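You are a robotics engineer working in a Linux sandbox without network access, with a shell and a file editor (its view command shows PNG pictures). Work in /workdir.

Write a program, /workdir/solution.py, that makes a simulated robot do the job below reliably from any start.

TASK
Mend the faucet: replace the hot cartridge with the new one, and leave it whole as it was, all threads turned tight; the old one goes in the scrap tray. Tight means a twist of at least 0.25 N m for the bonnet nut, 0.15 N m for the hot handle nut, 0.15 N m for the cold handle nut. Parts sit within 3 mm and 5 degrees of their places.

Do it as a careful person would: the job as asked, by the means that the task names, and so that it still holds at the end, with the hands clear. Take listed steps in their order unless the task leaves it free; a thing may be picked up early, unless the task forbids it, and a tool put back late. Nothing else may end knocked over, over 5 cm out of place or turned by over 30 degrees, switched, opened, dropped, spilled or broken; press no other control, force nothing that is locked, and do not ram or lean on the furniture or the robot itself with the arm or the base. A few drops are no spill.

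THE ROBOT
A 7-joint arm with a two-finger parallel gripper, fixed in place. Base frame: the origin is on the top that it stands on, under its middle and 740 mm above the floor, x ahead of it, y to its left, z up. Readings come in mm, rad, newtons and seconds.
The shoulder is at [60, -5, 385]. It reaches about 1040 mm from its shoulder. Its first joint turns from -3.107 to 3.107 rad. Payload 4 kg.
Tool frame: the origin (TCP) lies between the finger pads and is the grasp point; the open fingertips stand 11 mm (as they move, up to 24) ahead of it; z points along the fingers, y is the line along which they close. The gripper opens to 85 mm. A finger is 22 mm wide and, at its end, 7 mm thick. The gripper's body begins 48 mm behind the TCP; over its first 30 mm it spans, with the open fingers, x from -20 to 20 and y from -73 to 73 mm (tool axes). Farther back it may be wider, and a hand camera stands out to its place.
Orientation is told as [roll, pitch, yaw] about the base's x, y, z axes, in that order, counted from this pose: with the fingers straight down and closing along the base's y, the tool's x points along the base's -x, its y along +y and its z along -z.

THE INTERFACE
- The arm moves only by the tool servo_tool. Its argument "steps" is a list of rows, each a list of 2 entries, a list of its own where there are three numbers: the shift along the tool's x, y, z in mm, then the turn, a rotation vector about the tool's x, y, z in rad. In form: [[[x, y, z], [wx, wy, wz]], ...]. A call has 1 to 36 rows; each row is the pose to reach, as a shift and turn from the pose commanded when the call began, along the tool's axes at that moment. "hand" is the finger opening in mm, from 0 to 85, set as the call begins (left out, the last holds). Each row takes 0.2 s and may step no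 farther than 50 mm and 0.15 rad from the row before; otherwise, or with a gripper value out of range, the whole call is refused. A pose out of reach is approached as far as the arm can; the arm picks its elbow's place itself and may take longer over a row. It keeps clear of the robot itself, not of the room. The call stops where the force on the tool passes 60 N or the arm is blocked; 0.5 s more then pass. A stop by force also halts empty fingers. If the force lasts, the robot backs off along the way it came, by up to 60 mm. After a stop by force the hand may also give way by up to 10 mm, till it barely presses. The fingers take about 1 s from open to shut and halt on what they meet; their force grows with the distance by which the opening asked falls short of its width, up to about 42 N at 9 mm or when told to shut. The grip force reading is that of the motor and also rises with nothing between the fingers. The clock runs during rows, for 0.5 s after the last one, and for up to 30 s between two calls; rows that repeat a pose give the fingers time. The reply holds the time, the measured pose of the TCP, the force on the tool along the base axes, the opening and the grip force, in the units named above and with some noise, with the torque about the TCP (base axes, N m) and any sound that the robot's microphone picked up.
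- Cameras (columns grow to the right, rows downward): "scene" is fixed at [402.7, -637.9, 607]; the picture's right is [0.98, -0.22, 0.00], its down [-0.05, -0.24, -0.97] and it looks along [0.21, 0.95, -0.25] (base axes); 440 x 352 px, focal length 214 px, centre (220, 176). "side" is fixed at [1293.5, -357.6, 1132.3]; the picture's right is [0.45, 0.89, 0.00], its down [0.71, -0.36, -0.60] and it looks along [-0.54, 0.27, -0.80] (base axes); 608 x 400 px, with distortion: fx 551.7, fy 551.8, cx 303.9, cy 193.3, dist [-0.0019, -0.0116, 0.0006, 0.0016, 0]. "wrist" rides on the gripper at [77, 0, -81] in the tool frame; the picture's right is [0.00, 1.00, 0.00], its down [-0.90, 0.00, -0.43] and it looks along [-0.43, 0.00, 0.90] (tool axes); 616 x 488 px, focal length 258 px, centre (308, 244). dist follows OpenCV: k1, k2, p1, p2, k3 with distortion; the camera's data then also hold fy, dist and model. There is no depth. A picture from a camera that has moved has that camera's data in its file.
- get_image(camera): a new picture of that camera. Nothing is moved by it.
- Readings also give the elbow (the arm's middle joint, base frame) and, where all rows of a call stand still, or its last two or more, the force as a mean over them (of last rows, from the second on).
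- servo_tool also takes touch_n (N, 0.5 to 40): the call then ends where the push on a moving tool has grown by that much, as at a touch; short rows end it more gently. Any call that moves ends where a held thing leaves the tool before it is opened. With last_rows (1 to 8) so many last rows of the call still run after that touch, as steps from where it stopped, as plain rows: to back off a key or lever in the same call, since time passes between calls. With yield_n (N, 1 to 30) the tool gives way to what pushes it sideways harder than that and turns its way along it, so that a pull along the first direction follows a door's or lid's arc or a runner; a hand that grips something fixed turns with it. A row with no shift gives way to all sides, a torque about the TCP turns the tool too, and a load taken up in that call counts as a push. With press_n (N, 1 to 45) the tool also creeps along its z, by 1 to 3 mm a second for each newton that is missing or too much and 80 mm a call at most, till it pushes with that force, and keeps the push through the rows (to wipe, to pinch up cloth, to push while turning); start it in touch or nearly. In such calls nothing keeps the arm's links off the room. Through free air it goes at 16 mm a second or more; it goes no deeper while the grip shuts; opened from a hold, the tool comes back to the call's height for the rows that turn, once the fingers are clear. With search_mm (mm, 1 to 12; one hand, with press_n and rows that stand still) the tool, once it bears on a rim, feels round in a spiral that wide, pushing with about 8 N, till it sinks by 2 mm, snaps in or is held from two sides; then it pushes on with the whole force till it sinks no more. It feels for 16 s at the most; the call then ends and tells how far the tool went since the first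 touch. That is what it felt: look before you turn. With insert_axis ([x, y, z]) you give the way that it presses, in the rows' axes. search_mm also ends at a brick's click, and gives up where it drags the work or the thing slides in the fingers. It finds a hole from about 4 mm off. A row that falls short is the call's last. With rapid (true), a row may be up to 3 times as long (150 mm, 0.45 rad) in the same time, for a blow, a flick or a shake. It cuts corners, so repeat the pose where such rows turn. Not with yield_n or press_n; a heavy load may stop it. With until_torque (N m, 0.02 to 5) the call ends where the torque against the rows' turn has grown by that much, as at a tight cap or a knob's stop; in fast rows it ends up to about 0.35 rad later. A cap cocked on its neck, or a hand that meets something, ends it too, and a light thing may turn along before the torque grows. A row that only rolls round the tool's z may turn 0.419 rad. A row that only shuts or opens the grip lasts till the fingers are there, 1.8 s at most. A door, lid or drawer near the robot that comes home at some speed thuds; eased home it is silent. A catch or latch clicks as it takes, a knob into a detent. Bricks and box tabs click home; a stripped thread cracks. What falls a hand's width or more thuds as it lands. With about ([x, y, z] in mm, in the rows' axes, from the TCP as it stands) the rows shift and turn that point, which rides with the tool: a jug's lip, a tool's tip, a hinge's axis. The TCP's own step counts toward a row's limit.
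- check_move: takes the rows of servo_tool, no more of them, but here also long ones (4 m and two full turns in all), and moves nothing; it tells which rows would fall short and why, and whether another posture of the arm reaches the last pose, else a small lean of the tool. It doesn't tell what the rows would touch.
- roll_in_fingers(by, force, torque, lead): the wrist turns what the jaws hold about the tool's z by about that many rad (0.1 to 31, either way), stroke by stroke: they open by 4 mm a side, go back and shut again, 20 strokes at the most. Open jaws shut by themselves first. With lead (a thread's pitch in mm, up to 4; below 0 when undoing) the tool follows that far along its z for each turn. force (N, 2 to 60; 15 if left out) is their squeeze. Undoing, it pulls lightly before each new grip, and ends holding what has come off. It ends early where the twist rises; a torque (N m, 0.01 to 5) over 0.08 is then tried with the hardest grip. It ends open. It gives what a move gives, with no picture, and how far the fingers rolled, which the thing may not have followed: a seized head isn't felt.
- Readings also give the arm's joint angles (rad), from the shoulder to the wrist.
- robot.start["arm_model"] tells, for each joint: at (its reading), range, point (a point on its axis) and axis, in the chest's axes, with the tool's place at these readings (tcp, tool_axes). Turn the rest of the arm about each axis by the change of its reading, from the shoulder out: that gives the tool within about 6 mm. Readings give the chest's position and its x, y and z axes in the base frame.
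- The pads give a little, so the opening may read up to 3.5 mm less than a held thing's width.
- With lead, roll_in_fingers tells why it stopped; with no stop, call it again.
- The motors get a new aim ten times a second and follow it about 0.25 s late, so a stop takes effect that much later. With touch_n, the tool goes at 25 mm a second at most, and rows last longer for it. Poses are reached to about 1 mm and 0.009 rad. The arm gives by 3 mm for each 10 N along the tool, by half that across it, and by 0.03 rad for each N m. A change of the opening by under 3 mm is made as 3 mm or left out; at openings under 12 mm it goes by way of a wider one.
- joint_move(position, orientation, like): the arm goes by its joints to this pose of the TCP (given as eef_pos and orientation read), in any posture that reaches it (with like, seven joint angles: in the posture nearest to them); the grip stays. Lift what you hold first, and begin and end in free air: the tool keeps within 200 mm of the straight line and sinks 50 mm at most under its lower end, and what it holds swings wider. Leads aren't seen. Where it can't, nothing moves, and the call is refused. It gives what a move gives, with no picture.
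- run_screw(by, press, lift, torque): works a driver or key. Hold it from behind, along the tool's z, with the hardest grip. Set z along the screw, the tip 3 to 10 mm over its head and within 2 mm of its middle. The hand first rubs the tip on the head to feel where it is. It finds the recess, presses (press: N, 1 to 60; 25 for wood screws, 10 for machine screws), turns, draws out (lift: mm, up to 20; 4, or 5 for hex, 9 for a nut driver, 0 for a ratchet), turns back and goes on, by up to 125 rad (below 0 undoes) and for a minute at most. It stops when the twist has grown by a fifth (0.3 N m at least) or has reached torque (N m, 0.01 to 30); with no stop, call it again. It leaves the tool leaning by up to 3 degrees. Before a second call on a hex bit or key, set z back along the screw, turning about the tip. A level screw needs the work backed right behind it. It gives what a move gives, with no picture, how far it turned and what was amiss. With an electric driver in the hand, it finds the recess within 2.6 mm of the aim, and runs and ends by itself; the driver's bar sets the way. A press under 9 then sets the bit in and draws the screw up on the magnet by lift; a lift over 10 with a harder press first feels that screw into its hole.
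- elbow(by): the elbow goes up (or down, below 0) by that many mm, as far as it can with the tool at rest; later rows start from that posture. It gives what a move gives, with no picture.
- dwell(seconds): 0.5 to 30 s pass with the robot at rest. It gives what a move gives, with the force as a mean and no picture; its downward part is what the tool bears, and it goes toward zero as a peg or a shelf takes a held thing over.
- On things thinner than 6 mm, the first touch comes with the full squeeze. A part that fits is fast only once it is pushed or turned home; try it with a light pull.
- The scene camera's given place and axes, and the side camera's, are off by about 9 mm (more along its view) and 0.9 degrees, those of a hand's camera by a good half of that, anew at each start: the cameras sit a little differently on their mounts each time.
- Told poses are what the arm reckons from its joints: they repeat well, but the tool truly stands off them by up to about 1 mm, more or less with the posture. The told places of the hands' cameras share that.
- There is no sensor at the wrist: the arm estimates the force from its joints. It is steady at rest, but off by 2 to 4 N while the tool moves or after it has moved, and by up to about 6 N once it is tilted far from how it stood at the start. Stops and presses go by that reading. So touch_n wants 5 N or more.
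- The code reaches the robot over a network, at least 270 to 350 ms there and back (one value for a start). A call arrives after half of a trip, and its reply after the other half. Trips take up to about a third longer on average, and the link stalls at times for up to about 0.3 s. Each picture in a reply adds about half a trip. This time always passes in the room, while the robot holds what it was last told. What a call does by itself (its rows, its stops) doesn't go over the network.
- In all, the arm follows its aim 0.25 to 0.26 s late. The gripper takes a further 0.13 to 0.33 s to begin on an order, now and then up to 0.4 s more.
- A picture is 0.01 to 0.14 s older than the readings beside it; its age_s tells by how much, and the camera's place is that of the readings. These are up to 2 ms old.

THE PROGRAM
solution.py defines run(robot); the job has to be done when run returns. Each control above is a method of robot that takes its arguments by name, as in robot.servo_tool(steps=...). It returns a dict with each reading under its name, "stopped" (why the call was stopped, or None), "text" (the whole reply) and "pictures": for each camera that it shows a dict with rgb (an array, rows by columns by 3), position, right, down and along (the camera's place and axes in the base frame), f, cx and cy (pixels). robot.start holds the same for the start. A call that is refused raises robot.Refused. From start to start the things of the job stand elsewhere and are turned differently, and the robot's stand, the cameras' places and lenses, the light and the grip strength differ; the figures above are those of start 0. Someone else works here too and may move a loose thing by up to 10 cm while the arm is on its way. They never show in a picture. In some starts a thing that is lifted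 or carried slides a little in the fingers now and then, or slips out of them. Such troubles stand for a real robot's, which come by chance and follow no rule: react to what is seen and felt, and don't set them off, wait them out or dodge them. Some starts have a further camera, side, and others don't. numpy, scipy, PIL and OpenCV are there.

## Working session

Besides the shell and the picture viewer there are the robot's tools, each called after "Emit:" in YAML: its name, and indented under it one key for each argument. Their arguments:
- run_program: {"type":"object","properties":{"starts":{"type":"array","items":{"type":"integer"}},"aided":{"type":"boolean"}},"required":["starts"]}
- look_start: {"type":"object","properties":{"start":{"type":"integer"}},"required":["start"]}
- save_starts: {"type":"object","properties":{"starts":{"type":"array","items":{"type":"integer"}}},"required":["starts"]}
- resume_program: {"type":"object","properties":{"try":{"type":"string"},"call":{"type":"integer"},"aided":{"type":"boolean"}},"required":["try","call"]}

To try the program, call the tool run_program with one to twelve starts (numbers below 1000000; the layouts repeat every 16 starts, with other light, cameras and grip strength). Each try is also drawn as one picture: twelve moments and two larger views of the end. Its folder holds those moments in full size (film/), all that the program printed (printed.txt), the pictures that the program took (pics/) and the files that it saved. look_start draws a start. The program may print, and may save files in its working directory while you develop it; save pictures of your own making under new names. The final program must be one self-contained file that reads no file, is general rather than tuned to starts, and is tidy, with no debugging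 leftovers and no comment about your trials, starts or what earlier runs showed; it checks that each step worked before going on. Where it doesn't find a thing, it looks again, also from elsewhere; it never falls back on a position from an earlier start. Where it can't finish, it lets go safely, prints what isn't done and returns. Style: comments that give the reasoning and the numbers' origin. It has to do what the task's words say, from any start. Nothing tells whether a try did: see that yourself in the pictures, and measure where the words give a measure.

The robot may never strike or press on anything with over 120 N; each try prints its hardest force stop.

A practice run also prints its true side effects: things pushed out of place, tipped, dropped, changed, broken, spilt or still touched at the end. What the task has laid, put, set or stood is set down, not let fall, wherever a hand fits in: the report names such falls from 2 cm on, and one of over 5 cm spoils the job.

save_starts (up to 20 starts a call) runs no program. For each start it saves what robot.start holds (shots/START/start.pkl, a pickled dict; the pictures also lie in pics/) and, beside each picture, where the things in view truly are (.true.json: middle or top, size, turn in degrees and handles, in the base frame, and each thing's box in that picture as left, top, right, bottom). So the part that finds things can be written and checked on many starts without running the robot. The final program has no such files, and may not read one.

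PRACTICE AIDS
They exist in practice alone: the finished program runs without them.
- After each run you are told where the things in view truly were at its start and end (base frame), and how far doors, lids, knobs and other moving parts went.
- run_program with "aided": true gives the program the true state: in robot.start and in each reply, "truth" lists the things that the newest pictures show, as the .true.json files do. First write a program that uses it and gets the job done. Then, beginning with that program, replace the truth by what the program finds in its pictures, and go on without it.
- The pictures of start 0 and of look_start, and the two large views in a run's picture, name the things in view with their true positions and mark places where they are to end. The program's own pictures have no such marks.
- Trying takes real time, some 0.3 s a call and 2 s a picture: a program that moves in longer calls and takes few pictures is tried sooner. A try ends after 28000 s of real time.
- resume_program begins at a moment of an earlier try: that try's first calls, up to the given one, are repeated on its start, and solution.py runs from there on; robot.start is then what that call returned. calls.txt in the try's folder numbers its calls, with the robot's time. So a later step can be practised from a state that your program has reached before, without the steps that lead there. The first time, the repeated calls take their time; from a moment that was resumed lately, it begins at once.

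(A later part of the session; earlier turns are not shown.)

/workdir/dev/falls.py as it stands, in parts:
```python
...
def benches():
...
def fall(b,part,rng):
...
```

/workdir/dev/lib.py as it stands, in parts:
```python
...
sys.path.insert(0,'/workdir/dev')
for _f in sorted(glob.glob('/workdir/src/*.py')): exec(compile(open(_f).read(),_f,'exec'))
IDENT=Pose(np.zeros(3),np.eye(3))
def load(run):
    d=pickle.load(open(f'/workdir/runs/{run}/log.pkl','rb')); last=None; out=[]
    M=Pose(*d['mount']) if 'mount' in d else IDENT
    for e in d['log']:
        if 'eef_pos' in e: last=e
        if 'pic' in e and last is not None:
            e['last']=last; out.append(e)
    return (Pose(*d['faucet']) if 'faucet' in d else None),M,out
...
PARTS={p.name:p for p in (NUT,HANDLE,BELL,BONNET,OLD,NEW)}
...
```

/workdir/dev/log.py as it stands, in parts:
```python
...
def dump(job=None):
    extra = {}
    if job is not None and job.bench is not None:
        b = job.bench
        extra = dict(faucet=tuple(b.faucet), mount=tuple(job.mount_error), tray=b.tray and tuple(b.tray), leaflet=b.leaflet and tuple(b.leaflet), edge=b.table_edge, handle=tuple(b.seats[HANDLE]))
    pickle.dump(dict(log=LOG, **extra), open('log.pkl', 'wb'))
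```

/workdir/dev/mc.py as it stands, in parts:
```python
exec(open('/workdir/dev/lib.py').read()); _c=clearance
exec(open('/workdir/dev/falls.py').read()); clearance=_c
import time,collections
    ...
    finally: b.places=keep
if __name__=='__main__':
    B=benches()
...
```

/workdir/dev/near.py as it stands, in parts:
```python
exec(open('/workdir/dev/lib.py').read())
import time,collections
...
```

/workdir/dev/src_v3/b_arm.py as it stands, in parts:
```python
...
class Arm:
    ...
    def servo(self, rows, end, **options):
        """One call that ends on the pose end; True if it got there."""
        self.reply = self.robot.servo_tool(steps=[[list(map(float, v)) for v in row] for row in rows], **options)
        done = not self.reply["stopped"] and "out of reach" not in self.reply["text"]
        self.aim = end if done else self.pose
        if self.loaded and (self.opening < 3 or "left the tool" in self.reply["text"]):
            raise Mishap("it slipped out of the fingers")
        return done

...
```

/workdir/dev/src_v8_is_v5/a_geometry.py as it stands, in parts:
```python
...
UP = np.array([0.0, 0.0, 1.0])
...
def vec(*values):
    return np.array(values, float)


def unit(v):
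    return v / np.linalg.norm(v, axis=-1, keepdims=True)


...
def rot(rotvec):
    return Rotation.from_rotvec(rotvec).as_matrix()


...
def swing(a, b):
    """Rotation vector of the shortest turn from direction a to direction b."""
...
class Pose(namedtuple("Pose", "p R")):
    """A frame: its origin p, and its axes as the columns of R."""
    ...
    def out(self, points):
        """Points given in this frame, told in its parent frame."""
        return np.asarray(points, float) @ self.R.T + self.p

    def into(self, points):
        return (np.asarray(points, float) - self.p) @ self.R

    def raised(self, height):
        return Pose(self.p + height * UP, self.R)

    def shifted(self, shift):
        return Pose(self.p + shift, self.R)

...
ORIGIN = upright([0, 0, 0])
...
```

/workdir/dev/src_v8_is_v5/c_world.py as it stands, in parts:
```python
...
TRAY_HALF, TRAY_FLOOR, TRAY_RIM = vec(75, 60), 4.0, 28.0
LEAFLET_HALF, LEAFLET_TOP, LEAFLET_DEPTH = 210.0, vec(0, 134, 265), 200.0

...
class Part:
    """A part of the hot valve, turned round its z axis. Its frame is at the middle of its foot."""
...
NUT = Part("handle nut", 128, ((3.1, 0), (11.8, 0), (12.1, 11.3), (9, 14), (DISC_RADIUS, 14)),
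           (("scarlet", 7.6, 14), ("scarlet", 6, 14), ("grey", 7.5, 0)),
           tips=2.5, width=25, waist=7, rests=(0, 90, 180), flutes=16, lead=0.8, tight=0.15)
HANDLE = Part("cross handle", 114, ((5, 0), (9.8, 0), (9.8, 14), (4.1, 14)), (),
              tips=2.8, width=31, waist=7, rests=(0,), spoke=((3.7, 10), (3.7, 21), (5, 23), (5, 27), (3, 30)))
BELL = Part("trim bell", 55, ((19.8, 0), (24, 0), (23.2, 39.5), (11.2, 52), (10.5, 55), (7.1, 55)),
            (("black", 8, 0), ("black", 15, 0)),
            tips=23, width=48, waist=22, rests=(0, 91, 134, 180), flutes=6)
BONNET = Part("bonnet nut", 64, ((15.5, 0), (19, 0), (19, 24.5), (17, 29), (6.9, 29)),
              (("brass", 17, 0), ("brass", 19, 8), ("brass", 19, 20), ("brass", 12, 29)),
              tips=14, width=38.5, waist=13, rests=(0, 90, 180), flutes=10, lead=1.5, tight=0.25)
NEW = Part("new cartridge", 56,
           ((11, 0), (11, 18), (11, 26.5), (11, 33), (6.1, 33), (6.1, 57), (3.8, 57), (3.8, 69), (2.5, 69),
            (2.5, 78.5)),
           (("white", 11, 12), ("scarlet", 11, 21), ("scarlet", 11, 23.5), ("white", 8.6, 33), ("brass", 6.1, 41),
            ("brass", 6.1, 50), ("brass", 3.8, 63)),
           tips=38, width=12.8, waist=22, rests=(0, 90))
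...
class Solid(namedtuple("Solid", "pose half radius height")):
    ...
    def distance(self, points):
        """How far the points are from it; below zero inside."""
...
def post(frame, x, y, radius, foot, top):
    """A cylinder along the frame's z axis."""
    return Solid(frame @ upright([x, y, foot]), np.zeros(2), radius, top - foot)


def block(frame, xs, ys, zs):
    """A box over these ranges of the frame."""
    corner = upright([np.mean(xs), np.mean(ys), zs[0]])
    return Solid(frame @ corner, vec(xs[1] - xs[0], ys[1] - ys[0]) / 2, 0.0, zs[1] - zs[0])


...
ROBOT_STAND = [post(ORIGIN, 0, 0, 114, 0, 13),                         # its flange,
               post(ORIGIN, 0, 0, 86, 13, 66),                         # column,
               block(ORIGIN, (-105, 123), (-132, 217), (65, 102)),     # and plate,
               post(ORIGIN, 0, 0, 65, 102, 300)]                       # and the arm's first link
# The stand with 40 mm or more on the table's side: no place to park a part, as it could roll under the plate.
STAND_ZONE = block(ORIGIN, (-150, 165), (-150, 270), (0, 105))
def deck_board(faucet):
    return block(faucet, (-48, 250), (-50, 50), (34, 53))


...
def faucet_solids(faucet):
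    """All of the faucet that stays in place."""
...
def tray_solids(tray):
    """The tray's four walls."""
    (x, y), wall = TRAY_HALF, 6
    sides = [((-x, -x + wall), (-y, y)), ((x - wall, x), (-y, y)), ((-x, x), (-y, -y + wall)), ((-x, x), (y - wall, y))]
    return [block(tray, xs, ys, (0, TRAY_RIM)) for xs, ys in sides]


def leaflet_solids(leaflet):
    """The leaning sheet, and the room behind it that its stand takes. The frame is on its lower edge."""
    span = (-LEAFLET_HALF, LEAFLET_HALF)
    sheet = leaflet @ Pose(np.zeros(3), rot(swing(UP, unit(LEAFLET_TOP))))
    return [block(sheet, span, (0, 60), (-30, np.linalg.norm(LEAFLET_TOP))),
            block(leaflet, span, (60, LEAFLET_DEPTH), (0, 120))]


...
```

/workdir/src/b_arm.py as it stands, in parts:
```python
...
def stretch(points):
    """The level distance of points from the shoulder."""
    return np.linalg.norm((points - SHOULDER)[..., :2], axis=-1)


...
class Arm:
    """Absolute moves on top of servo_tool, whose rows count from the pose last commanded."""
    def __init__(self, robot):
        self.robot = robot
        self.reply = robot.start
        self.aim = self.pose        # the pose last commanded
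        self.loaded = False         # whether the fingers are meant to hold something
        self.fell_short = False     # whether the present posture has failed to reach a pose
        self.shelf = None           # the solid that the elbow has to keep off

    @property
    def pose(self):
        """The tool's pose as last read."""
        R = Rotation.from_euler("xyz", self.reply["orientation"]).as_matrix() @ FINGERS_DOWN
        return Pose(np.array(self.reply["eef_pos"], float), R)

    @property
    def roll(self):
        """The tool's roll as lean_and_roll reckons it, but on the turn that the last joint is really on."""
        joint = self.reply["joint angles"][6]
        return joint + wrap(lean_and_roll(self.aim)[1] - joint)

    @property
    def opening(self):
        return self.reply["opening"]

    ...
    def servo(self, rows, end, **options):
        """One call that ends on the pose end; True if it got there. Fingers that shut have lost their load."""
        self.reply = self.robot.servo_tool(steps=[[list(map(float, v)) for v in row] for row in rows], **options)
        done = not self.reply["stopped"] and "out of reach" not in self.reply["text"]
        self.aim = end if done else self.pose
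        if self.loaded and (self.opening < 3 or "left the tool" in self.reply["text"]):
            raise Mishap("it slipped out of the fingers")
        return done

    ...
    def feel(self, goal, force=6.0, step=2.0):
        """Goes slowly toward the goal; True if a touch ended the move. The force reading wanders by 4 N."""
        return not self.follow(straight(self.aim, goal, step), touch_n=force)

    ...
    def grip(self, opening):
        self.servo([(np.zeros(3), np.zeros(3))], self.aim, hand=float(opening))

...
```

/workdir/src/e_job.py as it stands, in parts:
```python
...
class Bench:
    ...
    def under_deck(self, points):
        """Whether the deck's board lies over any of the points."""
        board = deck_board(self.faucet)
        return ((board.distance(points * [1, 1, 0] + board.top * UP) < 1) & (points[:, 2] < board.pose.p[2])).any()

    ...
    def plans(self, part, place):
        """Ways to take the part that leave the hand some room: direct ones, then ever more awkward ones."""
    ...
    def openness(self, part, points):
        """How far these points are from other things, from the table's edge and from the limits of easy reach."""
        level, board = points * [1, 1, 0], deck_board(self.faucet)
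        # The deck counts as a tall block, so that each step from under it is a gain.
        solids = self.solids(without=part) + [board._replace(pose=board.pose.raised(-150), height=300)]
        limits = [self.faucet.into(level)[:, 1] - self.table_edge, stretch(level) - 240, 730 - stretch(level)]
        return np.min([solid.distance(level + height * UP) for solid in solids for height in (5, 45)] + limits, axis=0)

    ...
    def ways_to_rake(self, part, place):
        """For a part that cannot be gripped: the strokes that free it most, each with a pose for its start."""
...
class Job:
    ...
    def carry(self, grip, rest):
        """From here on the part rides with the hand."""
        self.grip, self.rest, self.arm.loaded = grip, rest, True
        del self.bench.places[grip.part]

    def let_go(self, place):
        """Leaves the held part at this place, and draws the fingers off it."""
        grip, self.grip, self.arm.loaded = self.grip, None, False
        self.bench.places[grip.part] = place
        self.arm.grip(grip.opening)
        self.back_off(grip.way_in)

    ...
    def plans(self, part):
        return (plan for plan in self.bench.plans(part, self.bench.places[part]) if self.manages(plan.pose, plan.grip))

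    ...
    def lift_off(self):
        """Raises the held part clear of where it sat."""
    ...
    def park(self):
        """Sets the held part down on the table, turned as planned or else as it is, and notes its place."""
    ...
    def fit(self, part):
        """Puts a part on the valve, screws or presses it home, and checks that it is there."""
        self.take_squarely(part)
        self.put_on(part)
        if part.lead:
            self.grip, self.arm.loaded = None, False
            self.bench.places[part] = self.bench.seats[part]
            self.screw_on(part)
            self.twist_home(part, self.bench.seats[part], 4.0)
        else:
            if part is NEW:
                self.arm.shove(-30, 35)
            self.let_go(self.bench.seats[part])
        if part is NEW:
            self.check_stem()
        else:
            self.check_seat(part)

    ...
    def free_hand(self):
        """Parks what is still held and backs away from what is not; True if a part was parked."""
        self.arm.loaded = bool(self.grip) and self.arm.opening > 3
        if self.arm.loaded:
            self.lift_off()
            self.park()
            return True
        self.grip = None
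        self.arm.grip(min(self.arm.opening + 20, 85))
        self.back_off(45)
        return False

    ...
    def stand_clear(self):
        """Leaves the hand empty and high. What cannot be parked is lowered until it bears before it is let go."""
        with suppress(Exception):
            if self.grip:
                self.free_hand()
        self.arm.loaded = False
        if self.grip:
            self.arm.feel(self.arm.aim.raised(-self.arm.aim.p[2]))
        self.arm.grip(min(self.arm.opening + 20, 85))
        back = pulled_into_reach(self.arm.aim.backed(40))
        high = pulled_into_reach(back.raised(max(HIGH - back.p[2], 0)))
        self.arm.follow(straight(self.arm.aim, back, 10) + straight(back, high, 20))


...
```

View /tmp/a.png

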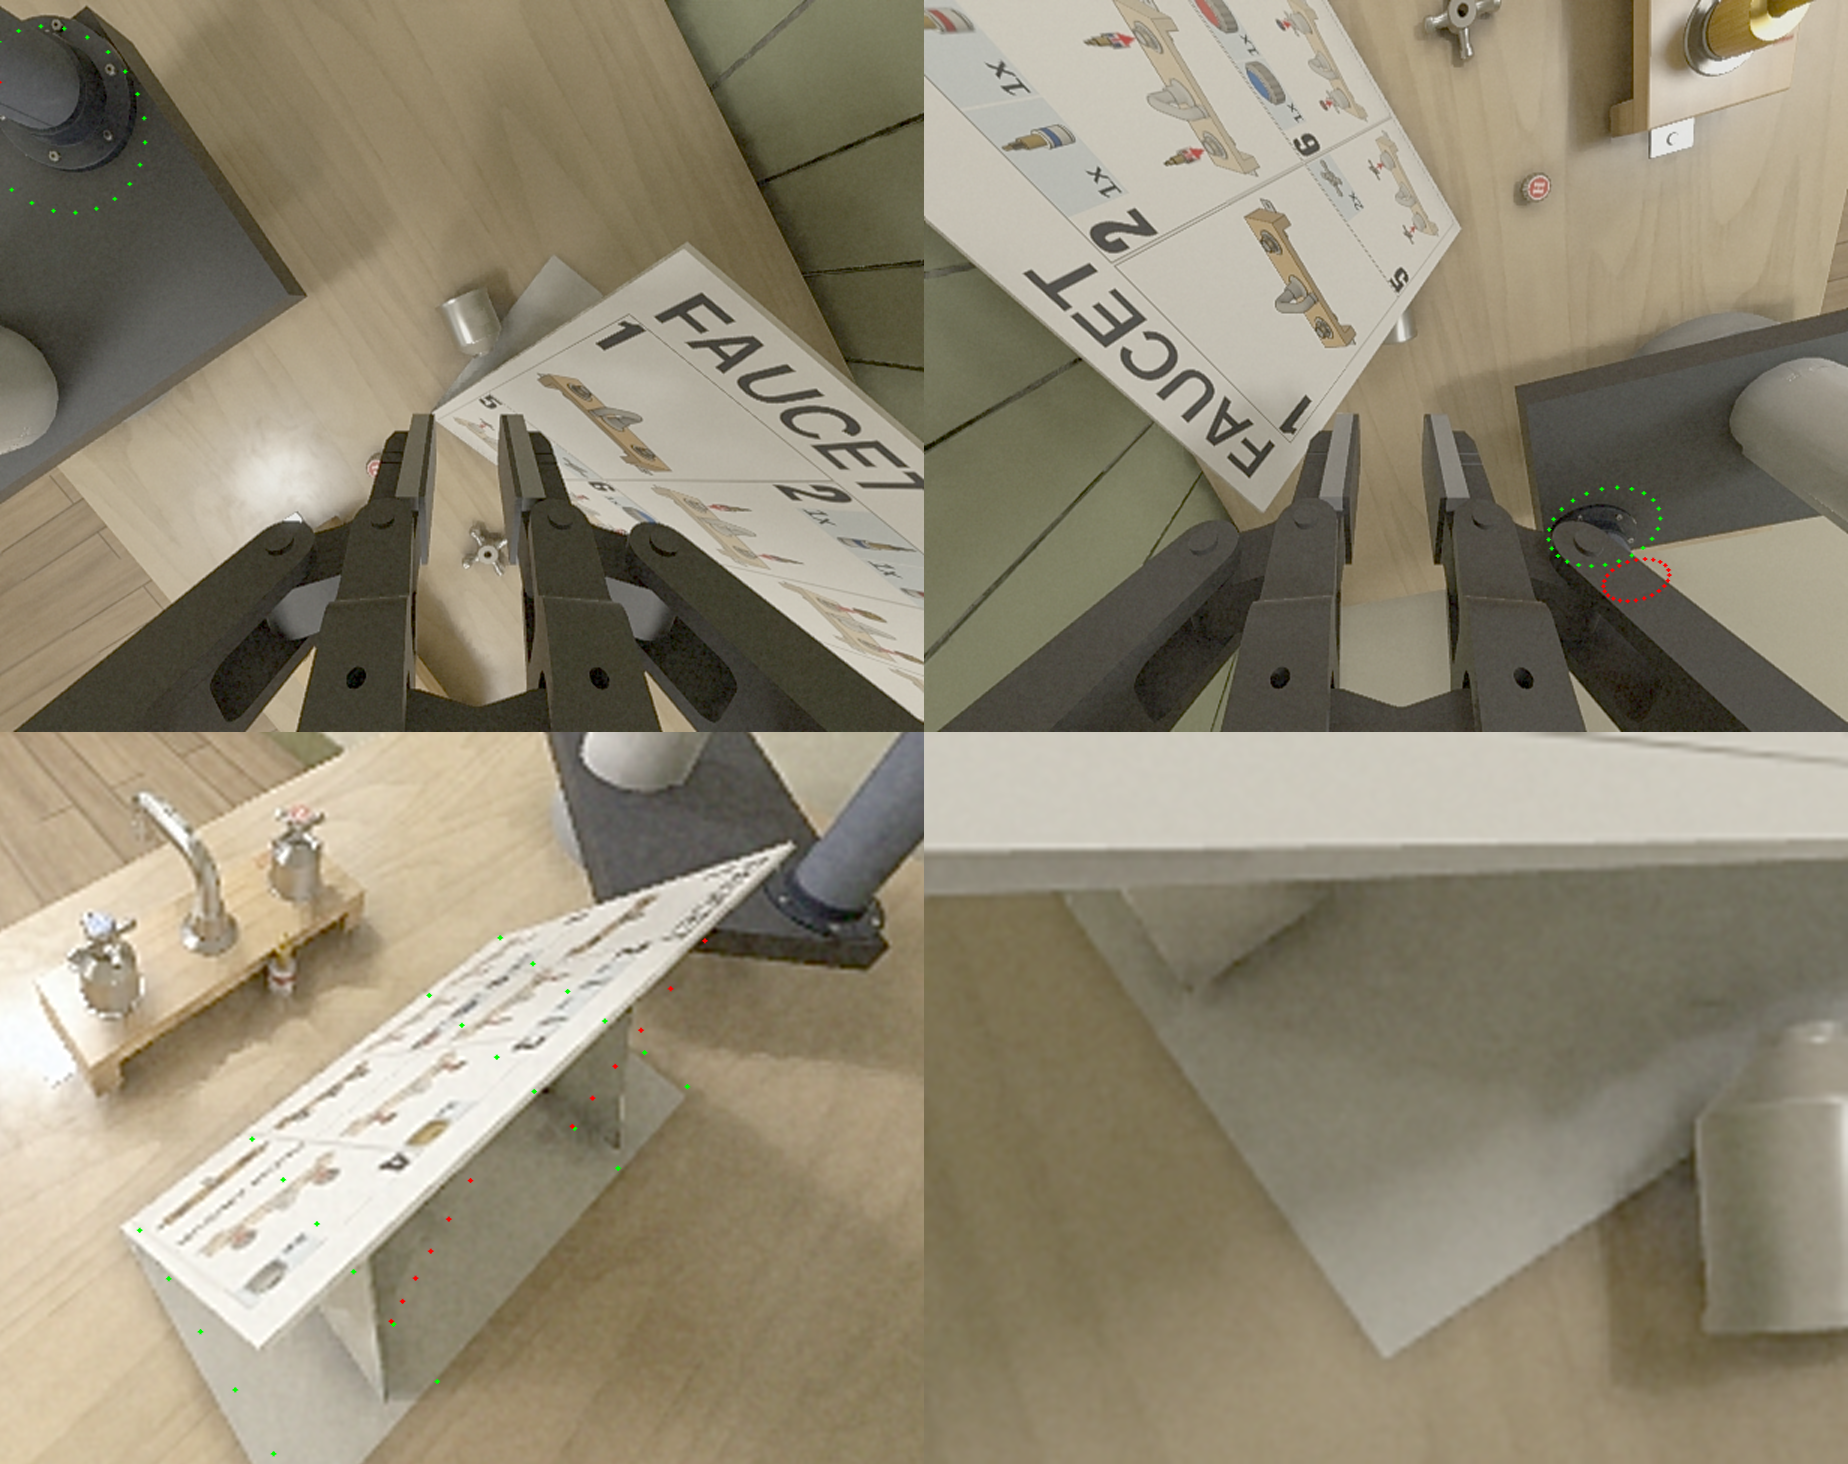

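```bash
cd /workdir && python3 - <<'EOF'
def sub(p,a,b):
    p='/workdir/src/'+p; s=open(p).read(); assert s.count(a)==1,(p,a,s.count(a)); open(p,'w').write(s.replace(a,b))
sub('c_world.py','210.0, vec(0, 134, 265), 200.0','210.0, vec(0, 150, 263), 190.0')
sub('c_world.py','''               post(ORIGIN, 0, 0, 65, 102, 300)]                       # and the arm's first link
''','''               post(ORIGIN, 0, 0, 65, 102, 300),                       # the arm's first link,
               post(ORIGIN, -60, 172, 35, 102, 900)]                   # and the camera post
''')
sub('c_world.py','''    """The leaning sheet, and the room behind it that its stand takes. The frame is on its lower edge."""
    span = (-LEAFLET_HALF, LEAFLET_HALF)
    sheet = leaflet @ Pose(np.zeros(3), rot(swing(UP, unit(LEAFLET_TOP))))
    return [block(sheet, span, (0, 60), (-30, np.linalg.norm(LEAFLET_TOP))),
            block(leaflet, span, (60, LEAFLET_DEPTH), (0, 120))]
''','''    """The flat base, the sheet that leans over it, and the room between its struts. The frame is on the fold."""
    span = (-LEAFLET_HALF, LEAFLET_HALF)
    sheet = leaflet @ Pose(np.zeros(3), rot(swing(UP, unit(LEAFLET_TOP))))
    return [block(leaflet, span, (0, LEAFLET_DEPTH), (-1, 0)),
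            block(sheet, span, (-3, 7), (0, np.linalg.norm(LEAFLET_TOP))),
            block(sheet, (-128, 128), (0, 155), (0, 210))]
''')
sub('c_world.py','''    @property
    def size(self):
''','''    @property
    def least_opening(self):
        """Fingers that close farther than this cannot have it, however it has turned. The pads give by 3.5 mm."""
        return max(min(self.height, 2 * self.profile[-2][0]) - 4, 3)

    @property
    def size(self):
''')
sub('b_arm.py','''        self.loaded = False         # whether the fingers are meant to hold something
''','''        self.load = None            # the part that the fingers are meant to hold
''')
sub('b_arm.py','''    @property
    def contorted(self):
''','''    @property
    def holds(self):
        """Whether the fingers still have their load. When it is gone they shut, or close on the valve's stem."""
        return self.load is not None and self.opening > self.load.least_opening

    @property
    def contorted(self):
''')
sub('b_arm.py','''True if it got there. Fingers that shut have lost their load."""''','''True if it got there."""''')
sub('b_arm.py','''        if self.loaded and (self.opening < 3 or "left the tool" in self.reply["text"]):''','''        if self.load and (not self.holds or "left the tool" in self.reply["text"]):''')
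sub('e_job.py','self.grip, self.rest, self.arm.loaded = grip, rest, True','self.grip, self.rest, self.arm.load = grip, rest, grip.part')
sub('e_job.py','grip, self.grip, self.arm.loaded = self.grip, None, False','grip, self.grip, self.arm.load = self.grip, None, None')
sub('e_job.py','            self.grip, self.arm.loaded = None, False\n','            self.grip = self.arm.load = None\n')
sub('e_job.py','''        self.arm.loaded = bool(self.grip) and self.arm.opening > 3
        if self.arm.loaded:
            self.lift_off()
            self.park()
            return True
        self.grip = None
''','''        if self.arm.holds:
            self.lift_off()
            self.park()
            return True
        lost, self.grip, self.arm.load = self.grip, None, None
        if lost and self.arm.opening > 3:
            # The fingers have caught something else, so that is lowered until it bears.
            self.arm.feel(self.arm.aim.raised(-self.arm.aim.p[2]))
''')
sub('e_job.py','        self.arm.loaded = False\n','        self.arm.load = None\n')
sub('e_job.py','''        level, board = points * [1, 1, 0], deck_board(self.faucet)
        # The deck counts as a tall block, so that each step from under it is a gain.
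        solids = self.solids(without=part) + [board._replace(pose=board.pose.raised(-150), height=300)]
''','''        level = points * [1, 1, 0]
        # The deck, the stand's plate and the leaflet count as tall blocks, so that each step from under them is a gain.
        roofs = [deck_board(self.faucet), ROBOT_STAND[2]] + (leaflet_solids(self.leaflet)[:1] if self.leaflet else [])
        solids = self.solids(without=part) + [roof._replace(pose=roof.pose.raised(-200), height=400) for roof in roofs]
''')
EOF
grep -n "loaded" src/*.py; cat > dev/mc2.py <<'EOF'
import sys
exec(open('/workdir/dev/lib.py').read().replace('/workdir/src/*.py',os_src:=(sys.argv[3] if len(sys.argv)>3 else '/workdir/src')+'/*.py')); _c=clearance
exec(open('/workdir/dev/falls.py').read()); clearance=_c
import time,collections
def label(b,part,place):
    body=place.out(part.points); m=place.out(part.middle)
    if b.under_deck(body): return 'deck'
    d=dict(stand=ROBOT_STAND[2].distance(m*[1,1,0]+70*UP),faucet=min(s.distance(m*[1,1,0]+40*UP) for s in faucet_solids(b.faucet)),tray=min(s.distance(m) for s in tray_solids(b.tray)),
           leaflet=block(b.leaflet,(-210,210),(0,190),(0,100)).distance(m),far=780-stretch(m))
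    return min(d,key=d.get)
def recover(b,part,place):
    keep=dict(b.places); b.places={}
    try:
        for it in range(6):
            b.places[part]=place
            if any(b.plans(part,place)): return it
            w=next(b.ways_to_rake(part,place),None)
            if w is None: return -1
            place=place.shifted(w[2])
        return -1
    finally: b.places=keep
def cases(N,seed):
    f=f'/tmp/cases_{N}_{seed}.pkl'
    if not os.path.exists(f):
        B=benches(); rng=np.random.default_rng(seed); out=[]
        for L in range(16):
            for part in (NUT,HANDLE,BELL,BONNET,NEW):
                for _ in range(N):
                    p=fall(B[L],part,rng); out.append((L,part.name,p and tuple(p)))
        pickle.dump(out,open(f,'wb'))
    return [(L,PARTS[n],p and Pose(*p)) for L,n,p in pickle.load(open(f,'rb'))]
if __name__=='__main__':
    B=benches(); C=cases(int(sys.argv[1]),int(sys.argv[2])); T=collections.Counter(); bad=[]
    for i,(L,part,place) in enumerate(C):
        if place is None: T['off table']+=1; continue
        b=B[L]; r=recover(b,part,place)
        if r<0:
            k=label(b,part,place); T[k]+=1; m=place.out(part.middle); bad.append(i)
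            print(i,L,part.name,round(np.degrees(place.tilt)),k,'faucet',b.faucet.into(m)[:2].round(),'leaflet',b.leaflet.into(m)[:2].round(),'base',m[:2].round(),flush=True)
        else: T['ok' if r==0 else 'raked']+=1
    print(len(C),dict(T))
EOF
(time python3 dev/mc2.py 6 0 > /tmp/mc_0.txt) 2>&1 | grep real & (time python3 dev/mc2.py 6 1 > /tmp/mc_1.txt) 2>&1 | grep real; wait; cat /tmp/mc_0.txt /tmp/mc_1.txt
```

```text
real	4m16.112s
real	4m19.013s
1 0 handle nut 90 faucet faucet [-5. 65.] leaflet [  -1. -185.] base [444. 104.]
3 0 handle nut 90 deck faucet [-20.  60.] leaflet [ -17. -185.] base [429. 100.]
14 0 trim bell 180 deck faucet [86. 51.] leaflet [  82. -222.] base [535.  91.]
29 0 new cartridge 90 faucet faucet [161. -84.] leaflet [ 119. -372.] base [610. -44.]
76 2 trim bell 180 deck faucet [83. 58.] leaflet [ 164. -189.] base [482.  99.]
77 2 trim bell 180 deck faucet [26. 53.] leaflet [ 107. -194.] base [425.  93.]
79 2 bonnet nut 0 deck faucet [61. 33.] leaflet [ 141. -214.] base [460.  74.]
88 2 new cartridge 90 deck faucet [ 82. -30.] leaflet [ 163. -276.] base [481.  11.]
95 3 handle nut 90 deck faucet [49. 40.] leaflet [  65. -249.] base [448.  80.]
114 3 new cartridge 90 deck faucet [134. -61.] leaflet [ 130. -364.] base [533. -20.]
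139 4 bonnet nut 180 deck faucet [69. 44.] leaflet [   9. -278.] base [ 599. -293.]
143 4 bonnet nut 0 deck faucet [122.  50.] leaflet [  62. -268.] base [ 557. -259.]
144 4 new cartridge 90 deck faucet [ 41. -45.] leaflet [ -11. -369.] base [ 682. -249.]
146 4 new cartridge 90 deck faucet [101. -46.] leaflet [  48. -366.] base [ 641. -206.]
147 4 new cartridge 90 deck faucet [174. -20.] leaflet [ 119. -333.] base [ 571. -174.]
148 4 new cartridge 90 deck faucet [104. -51.] leaflet [  52. -370.] base [ 642. -201.]
149 4 new cartridge 90 faucet faucet [ 81. -88.] leaflet [  32. -409.] base [ 684. -191.]
153 5 handle nut 90 faucet faucet [-39.  68.] leaflet [ -89. -188.] base [311.  57.]
199 6 bonnet nut 90 deck faucet [ 85. -69.] leaflet [-138. -300.] base [434. -29.]
202 6 bonnet nut 0 deck faucet [  5. -33.] leaflet [-201. -239.] base [355.   7.]
204 6 new cartridge 90 deck faucet [157.  25.] leaflet [ -38. -236.] base [507.  65.]
210 7 handle nut 90 stand faucet [-220.   85.] leaflet [-260.   11.] base [129. -25.]
240 8 handle nut 90 deck faucet [ 3. 44.] leaflet [ -71. -177.] base [402.  33.]
248 8 cross handle 0 deck faucet [48. 42.] leaflet [ -28. -190.] base [447.  31.]
258 8 bonnet nut 90 stand faucet [-264.  -18.] leaflet [-345. -170.] base [135. -29.]
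297 9 new cartridge 90 deck faucet [90. 33.] leaflet [  16. -113.] base [435. 256.]
303 10 handle nut 90 deck faucet [-11.  32.] leaflet [ -30. -229.] base [288.  22.]
318 10 bonnet nut 180 deck faucet [  5. -58.] leaflet [ -11. -319.] base [304. -68.]
319 10 bonnet nut 90 deck faucet [-19. -66.] leaflet [ -35. -327.] base [280. -75.]
321 10 bonnet nut 90 deck faucet [ 70. -62.] leaflet [  53. -321.] base [369. -72.]
327 10 new cartridge 90 faucet faucet [125. -73.] leaflet [ 108. -331.] base [424. -83.]
329 10 new cartridge 90 deck faucet [102. -70.] leaflet [  85. -329.] base [401. -80.]
355 11 new cartridge 90 faucet faucet [ 113. -115.] leaflet [ 327. -240.] base [486. 308.]
358 11 new cartridge 90 deck faucet [ 30. -62.] leaflet [ 233. -208.] base [390. 287.]
390 13 handle nut 90 deck faucet [57. 24.] leaflet [  63. -230.] base [556. -36.]
391 13 handle nut 180 deck faucet [39. 22.] leaflet [  45. -231.] base [539. -38.]
395 13 handle nut 90 deck faucet [57. 21.] leaflet [  63. -233.] base [556. -39.]
413 13 bonnet nut 180 deck faucet [27. 27.] leaflet [  34. -224.] base [527. -33.]
415 13 new cartridge 90 deck faucet [ 64. -53.] leaflet [  62. -308.] base [ 563. -113.]
416 13 new cartridge 90 faucet faucet [ 94. -85.] leaflet [  88. -342.] base [ 593. -145.]
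424 14 handle nut 90 deck faucet [20. 42.] leaflet [  69. -174.] base [420. -18.]
438 14 bonnet nut 90 stand faucet [-275.  -10.] leaflet [-193. -319.] base [124. -70.]
455 15 handle nut 90 faucet faucet [-22.  67.] leaflet [-64. -78.] base [377.  56.]
480 {'ok': 384, 'faucet': 8, 'deck': 32, 'raked': 33, 'off table': 20, 'stand': 3}
3 0 handle nut 90 deck faucet [22. 19.] leaflet [  12. -236.] base [471.  59.]
4 0 handle nut 90 faucet faucet [-24.  66.] leaflet [ -19. -178.] base [425. 106.]
5 0 handle nut 0 deck faucet [33. 21.] leaflet [  24. -237.] base [482.  61.]
33 1 handle nut 90 deck faucet [-6. 60.] leaflet [-115. -175.] base [443. -50.]
35 1 handle nut 90 faucet faucet [-62.  42.] leaflet [-175. -174.] base [386. -68.]
54 1 new cartridge 90 deck faucet [125. -53.] leaflet [ -27. -323.] base [ 573. -164.]
59 1 new cartridge 90 deck faucet [125. -49.] leaflet [ -26. -319.] base [ 573. -159.]
80 2 bonnet nut 0 deck faucet [41. 48.] leaflet [ 122. -199.] base [440.  88.]
84 2 new cartridge 90 deck faucet [123. -50.] leaflet [ 203. -297.] base [522.  -9.]
89 2 new cartridge 90 deck faucet [ 88. -47.] leaflet [ 169. -294.] base [488.  -6.]
106 3 trim bell 180 deck faucet [65. 57.] leaflet [  84. -235.] base [464.  98.]
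107 3 trim bell 180 deck faucet [105.  54.] leaflet [ 122. -246.] base [504.  94.]
121 4 handle nut 180 deck faucet [-11.  27.] leaflet [ -69. -301.] base [ 668. -337.]
122 4 handle nut 90 deck faucet [-9. 48.] leaflet [ -69. -281.] base [ 652. -350.]
143 4 bonnet nut 180 deck faucet [65. 29.] leaflet [   6. -293.] base [ 613. -285.]
144 4 new cartridge 90 faucet faucet [ 144. -134.] leaflet [  99. -450.] base [ 672. -113.]
145 4 new cartridge 90 faucet faucet [121. -95.] leaflet [  72. -413.] base [ 662. -158.]
147 4 new cartridge 90 deck faucet [116. -42.] leaflet [  63. -360.] base [ 627. -199.]
148 4 new cartridge 90 deck faucet [193. -43.] leaflet [ 139. -355.] base [ 573. -144.]
153 5 handle nut 90 deck faucet [56. 35.] leaflet [  -6. -246.] base [406.  24.]
162 5 trim bell 90 stand faucet [-204.   14.] leaflet [-262. -193.] base [145.   4.]
182 6 handle nut 90 deck faucet [19. 21.] leaflet [-169. -192.] base [369.  61.]
202 6 bonnet nut 90 deck faucet [ 60. -70.] leaflet [-162. -293.] base [410. -30.]
207 6 new cartridge 90 deck faucet [75. 31.] leaflet [-114. -202.] base [424.  71.]
231 7 bonnet nut 180 deck faucet [36. 47.] leaflet [-21. -87.] base [385. -63.]
236 7 new cartridge 90 far faucet [648.  13.] leaflet [ 565. -269.] base [997. -96.]
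241 8 handle nut 180 deck faucet [28. 48.] leaflet [ -46. -179.] base [427.  38.]
244 8 handle nut 180 deck faucet [-7. 52.] leaflet [ -79. -166.] base [392.  42.]
304 10 handle nut 90 faucet faucet [-30.  66.] leaflet [ -49. -195.] base [269.  57.]
305 10 handle nut 90 deck faucet [96. 40.] leaflet [  78. -219.] base [395.  30.]
308 10 cross handle 0 deck faucet [76. 41.] leaflet [  57. -218.] base [375.  32.]
320 10 bonnet nut 0 deck faucet [  5. -33.] leaflet [ -12. -293.] base [304. -43.]
334 11 handle nut 90 stand faucet [-236.  135.] leaflet [-73. -82.] base [ 62. 239.]
358 11 new cartridge 90 deck faucet [105. -22.] leaflet [ 297. -152.] base [415. 369.]
386 12 new cartridge 90 deck faucet [141. -52.] leaflet [  87. -243.] base [591. -12.]
391 13 handle nut 90 deck faucet [ 4. 25.] leaflet [  11. -224.] base [504. -35.]
412 13 bonnet nut 180 deck faucet [-1. 59.] leaflet [   9. -189.] base [498.  -1.]
446 14 new cartridge 90 deck faucet [176. -34.] leaflet [ 241. -195.] base [575. -93.]
450 15 handle nut 90 faucet faucet [-0. 67.] leaflet [-43. -81.] base [399.  56.]
454 15 handle nut 90 stand faucet [-290.  -55.] leaflet [-348. -160.] base [109. -66.]
479 15 new cartridge 90 tray faucet [299.  39.] leaflet [ 249. -151.] base [698.  29.]
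480 {'ok': 378, 'deck': 30, 'faucet': 6, 'off table': 15, 'raked': 46, 'stand': 3, 'far': 1, 'tray': 1}
```

```bash
cd /workdir
cat > /tmp/t5.py <<'EOF'
import sys; sys.argv=sys.argv[:1]; __name__='x'
exec(open('/workdir/dev/mc2.py').read())
B=benches(); C=cases(6,0)
for i in (1,29,153,455,149,327,355,199,319,76,210):
    L,part,place=C[i]; b=B[L]; keep=b.places; b.places={}
    print(i,L,part.name,'axis',(b.faucet.R.T@place.axis).round(2),end=' ')
    for it in range(6):
        b.places[part]=place; print(b.faucet.into(place.out(part.middle))[:2].round(),end=' ')
        if any(b.plans(part,place)): print('ok'); break
        w=next(b.ways_to_rake(part,place),None)
        if w is None: print('no rake'); break
        place=place.shifted(w[2])
    b.places=keep
EOF
python3 /tmp/t5.py; cat dev/t8.py dev/t11.py dev/t13.py
```

```text
1 0 handle nut axis [-0.91 -0.41  0.  ] [-5. 65.] no rake
29 0 new cartridge axis [0.97 0.26 0.  ] [161. -84.] no rake
153 5 handle nut axis [ 0.91 -0.42  0.  ] [-39.  68.] no rake
455 15 handle nut axis [-0.57 -0.82  0.  ] [-22.  67.] no rake
149 4 new cartridge axis [-0.81  0.59  0.  ] [ 81. -88.] [ 57. -95.] no rake
327 10 new cartridge axis [0.97 0.26 0.  ] [125. -73.] no rake
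355 11 new cartridge axis [-0.79 -0.61  0.  ] [ 113. -115.] no rake
199 6 bonnet nut axis [-0.33  0.94  0.  ] [ 85. -69.] no rake
319 10 bonnet nut axis [-0.8  0.6  0. ] [-19. -66.] no rake
76 2 trim bell axis [ 0. -0. -1.] [83. 58.] no rake
210 7 handle nut axis [0.55 0.84 0.  ] [-220.   85.] no rake
class Exerciser(Dev):
    """drops parts on purpose and stands them up again"""
    def __init__(self,robot):
        super().__init__(robot)
        self.rng=np.random.default_rng(int(abs(robot.start['eef_pos'][0])*10)+SEED)
    dead=set()
    def cycle(self,part):
        if part not in self.bench.places or part in self.dead: return
        self.todrop=True; t0=self.arm.reply['time']; n0=self.arm.robot.n
        try: self.persist('x '+part.name,self.exercise,part)
        except Failure as f:
            print(' ',self.arm.robot.n,'FAILED',part.name,f); self.free_hand(); self.dead.add(part)
        print('   cycle',n0,part.name,round(self.arm.reply['time']-t0),'s')
    def exercise(self,part):
        self.take_squarely(part)
        if self.todrop:
            self.todrop=False; self.torake=1
            for _ in range(200):
                spot=self.bench.faucet.out([self.rng.uniform(-200,330),self.rng.uniform(*YS),self.rng.uniform(*HIGHS)])
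                pose=Pose(spot,facing(spot,self.rng.uniform(-1,1),self.rng.uniform(*LEAN)))
                if in_reach(pose) and 330<stretch(spot)<640 and clearance(self.bench.solids()+[TABLE],[pose],np.vstack([self.grip.body,hand_points(80)]))>15: break
            self.travel(pose)
            self.arm.loaded=False; self.arm.grip(self.arm.opening+15); self.arm.line(self.arm.aim.raised(30)); self.arm.grip(0); self.arm.loaded=True
            raise Mishap('test drop')
        t=self.truth(part,self.arm.aim.p)
        if t and t['tilt']>5: print('   WRONG WAY UP',t['tilt'])
        self.park()
    def persist(self,name,step,*parts):
        if step==self.cycle: return step(*parts)
        return super().persist(name,step,*parts)
    def search(self,part,near):
        self.budget=4; super().search(part,near)
    def find_in(self,views,part,tried):
        if super().find_in(views,part,tried): return True
        self.budget=getattr(self,'budget',9)-1
        if self.budget<=0: raise Failure('search budget '+str(self.truth(part,self.arm.aim.p)))
        return False
    def steps(self):
        return super().steps()[:5]+[('x',self.cycle,PARTS_[k]) for k in ORDER]
PARTS_=dict(n=NUT,h=HANDLE,b=BELL,o=BONNET,c=NEW)
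SEED=2; ORDER='ohncbohn'; LEAN=(0.2,0.9); HIGHS=(70,140); YS=(-30,130)
Job=Exerciser
class Pinch(Dev):
    def lay(self):
        b=self.bench; place=b.places[NEW]
        plan=b.plan(NEW,place,-0.5,0,-10)
        self.hover(plan.pose,plan.grip); self.go_round(plan.pose,plan.grip); self.close_on(plan.grip.width)
        side=unit(plan.pose.R[:,0]*[1,1,0]); rest=rot(swing(UP,side))@place.R
        self.carry(plan.grip,rest); self.lift_off()
        spot=b.faucet.out([40,140,45]); R=facing(spot,0,0.35); self.travel(Pose(spot,R))
        self.arm.loaded=False; self.grip=None; self.arm.grip(50); self.arm.line(self.arm.aim.raised(40)); self.arm.wait(2); self.search(NEW,spot); place=b.places[NEW]
        plan=b.plan(NEW,place,0)
        self.hover(plan.pose,plan.grip); self.go_round(plan.pose,plan.grip); self.close_on(plan.grip.width)
        self.carry(plan.grip,place.R); self.lift_off()
        place=NEW.resting(place.R,b.faucet.out([50,125,0]))
        opts=[p for p,room in b.stances(self.grip,place) if room>3]
        pose=max(opts,key=lambda p:SIGN*((p@self.grip.held).axis@b.faucet.R[:,1]))
        self.set_down(pose); self.relocate(NEW)
        print('lies',r1(b.faucet.into(b.places[NEW].out([[0,0,0],[0,0,78]]))))
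    def push(self):
        b=self.bench; ends=b.places[NEW].out([[0,0,0],[0,0,78]]); ys=b.faucet.into(ends)[:,1]
        far=ends[ys.argmax()]; way=unit((ends[ys.argmin()]-far)*[1,1,0]); tips=far*[1,1,0]-16*way+5*UP
        for roll in np.arange(-2,2.1,0.25):
            R=facing(tips,roll,0); pose=Pose(tips-24*R[:,2],R); d=(ys.max()-OUT)+16-8
            if abs(R[:,0]@way)<0.2 and in_reach(pose) and clearance(b.solids(without=NEW),[pose,pose.shifted(way*d)],hand_points(0))>0: break
        else: print('no room to push'); 
        self.arm.grip(0); self.travel(pose.raised(40)); self.arm.feel(pose); self.arm.feel(pose.shifted(way*d),15,4); self.arm.line(self.arm.aim.shifted(-way*15)); self.back_off(40)
        b.places[NEW]=b.places[NEW].shifted(way*(d-8)); self.arm.grip(60); self.relocate(NEW)
        print('lies',r1(b.faucet.into(b.places[NEW].out([[0,0,0],[0,0,78]]))))
    def force(self):
        b=self.bench; all_=b.strokes
        b.strokes=lambda part,place:(s for s in all_(part,place) if s[3])
        for _ in range(2):
            self.make_room(NEW); self.relocate(NEW)
            print('lies',r1(b.faucet.into(b.places[NEW].out([[0,0,0],[0,0,78]]))))
            if any(self.plans(NEW)): break
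        del b.strokes
    def stand(self,part):
        self.take_squarely(part); self.park()
    def steps(self): return super().steps()[:1]+[('lay',self.lay),('push',self.push),('force',self.force),('stand',self.stand,NEW)]
OUT=90; SIGN=1
Job=Pinch; VERBOSE=True
class Near(Dev):
    rng=None
    def lay(self,part):
        b=self.bench; self.rng=self.rng or np.random.default_rng(int(b.faucet.p[0]+b.tray.p[1]+1000)//5)
        self.take(part)
        while True:
            spot=vec(self.rng.uniform(155,180)+10*(part in (BELL,NEW)),self.rng.uniform(-70,90),0)
            R=facing(spot,self.rng.uniform(-.7,.7),-0.58)
            pose=Pose(spot,R); pose=pose.raised(12-pose.out(np.vstack([self.grip.body,hand_points(30)]))[:,2].min())
            if in_reach(pose) and clearance(b.solids(),[pose],np.vstack([self.grip.body,hand_points(70)]))>6: break
        self.travel(pulled_into_reach(pose.raised(40))); self.arm.line(pose)
        self.arm.loaded=False; w=self.grip.opening; self.grip=None; self.arm.grip(w); self.back_off(70); self.arm.wait(2); self.arm.grip(20)
        n=self.arm.robot.n; self.search(part,vec(330,30,0))
        print('LIES',part.name,r1(b.places[part].out(part.middle)),r1(b.places[part].axis),'search calls',self.arm.robot.n-n)
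    def stand(self,part):
        self.take_squarely(part); self.travel(hand_at(self.bench.faucet.out([0,100,200]))); self.park(); print('STOOD',part.name,self.arm.robot.n)
    def steps(self): return super().steps()[:2]+[s for p in (HANDLE,BELL,BONNET) for s in (("lay",self.lay,p),("stand",self.stand,p))]
Job=Near
```

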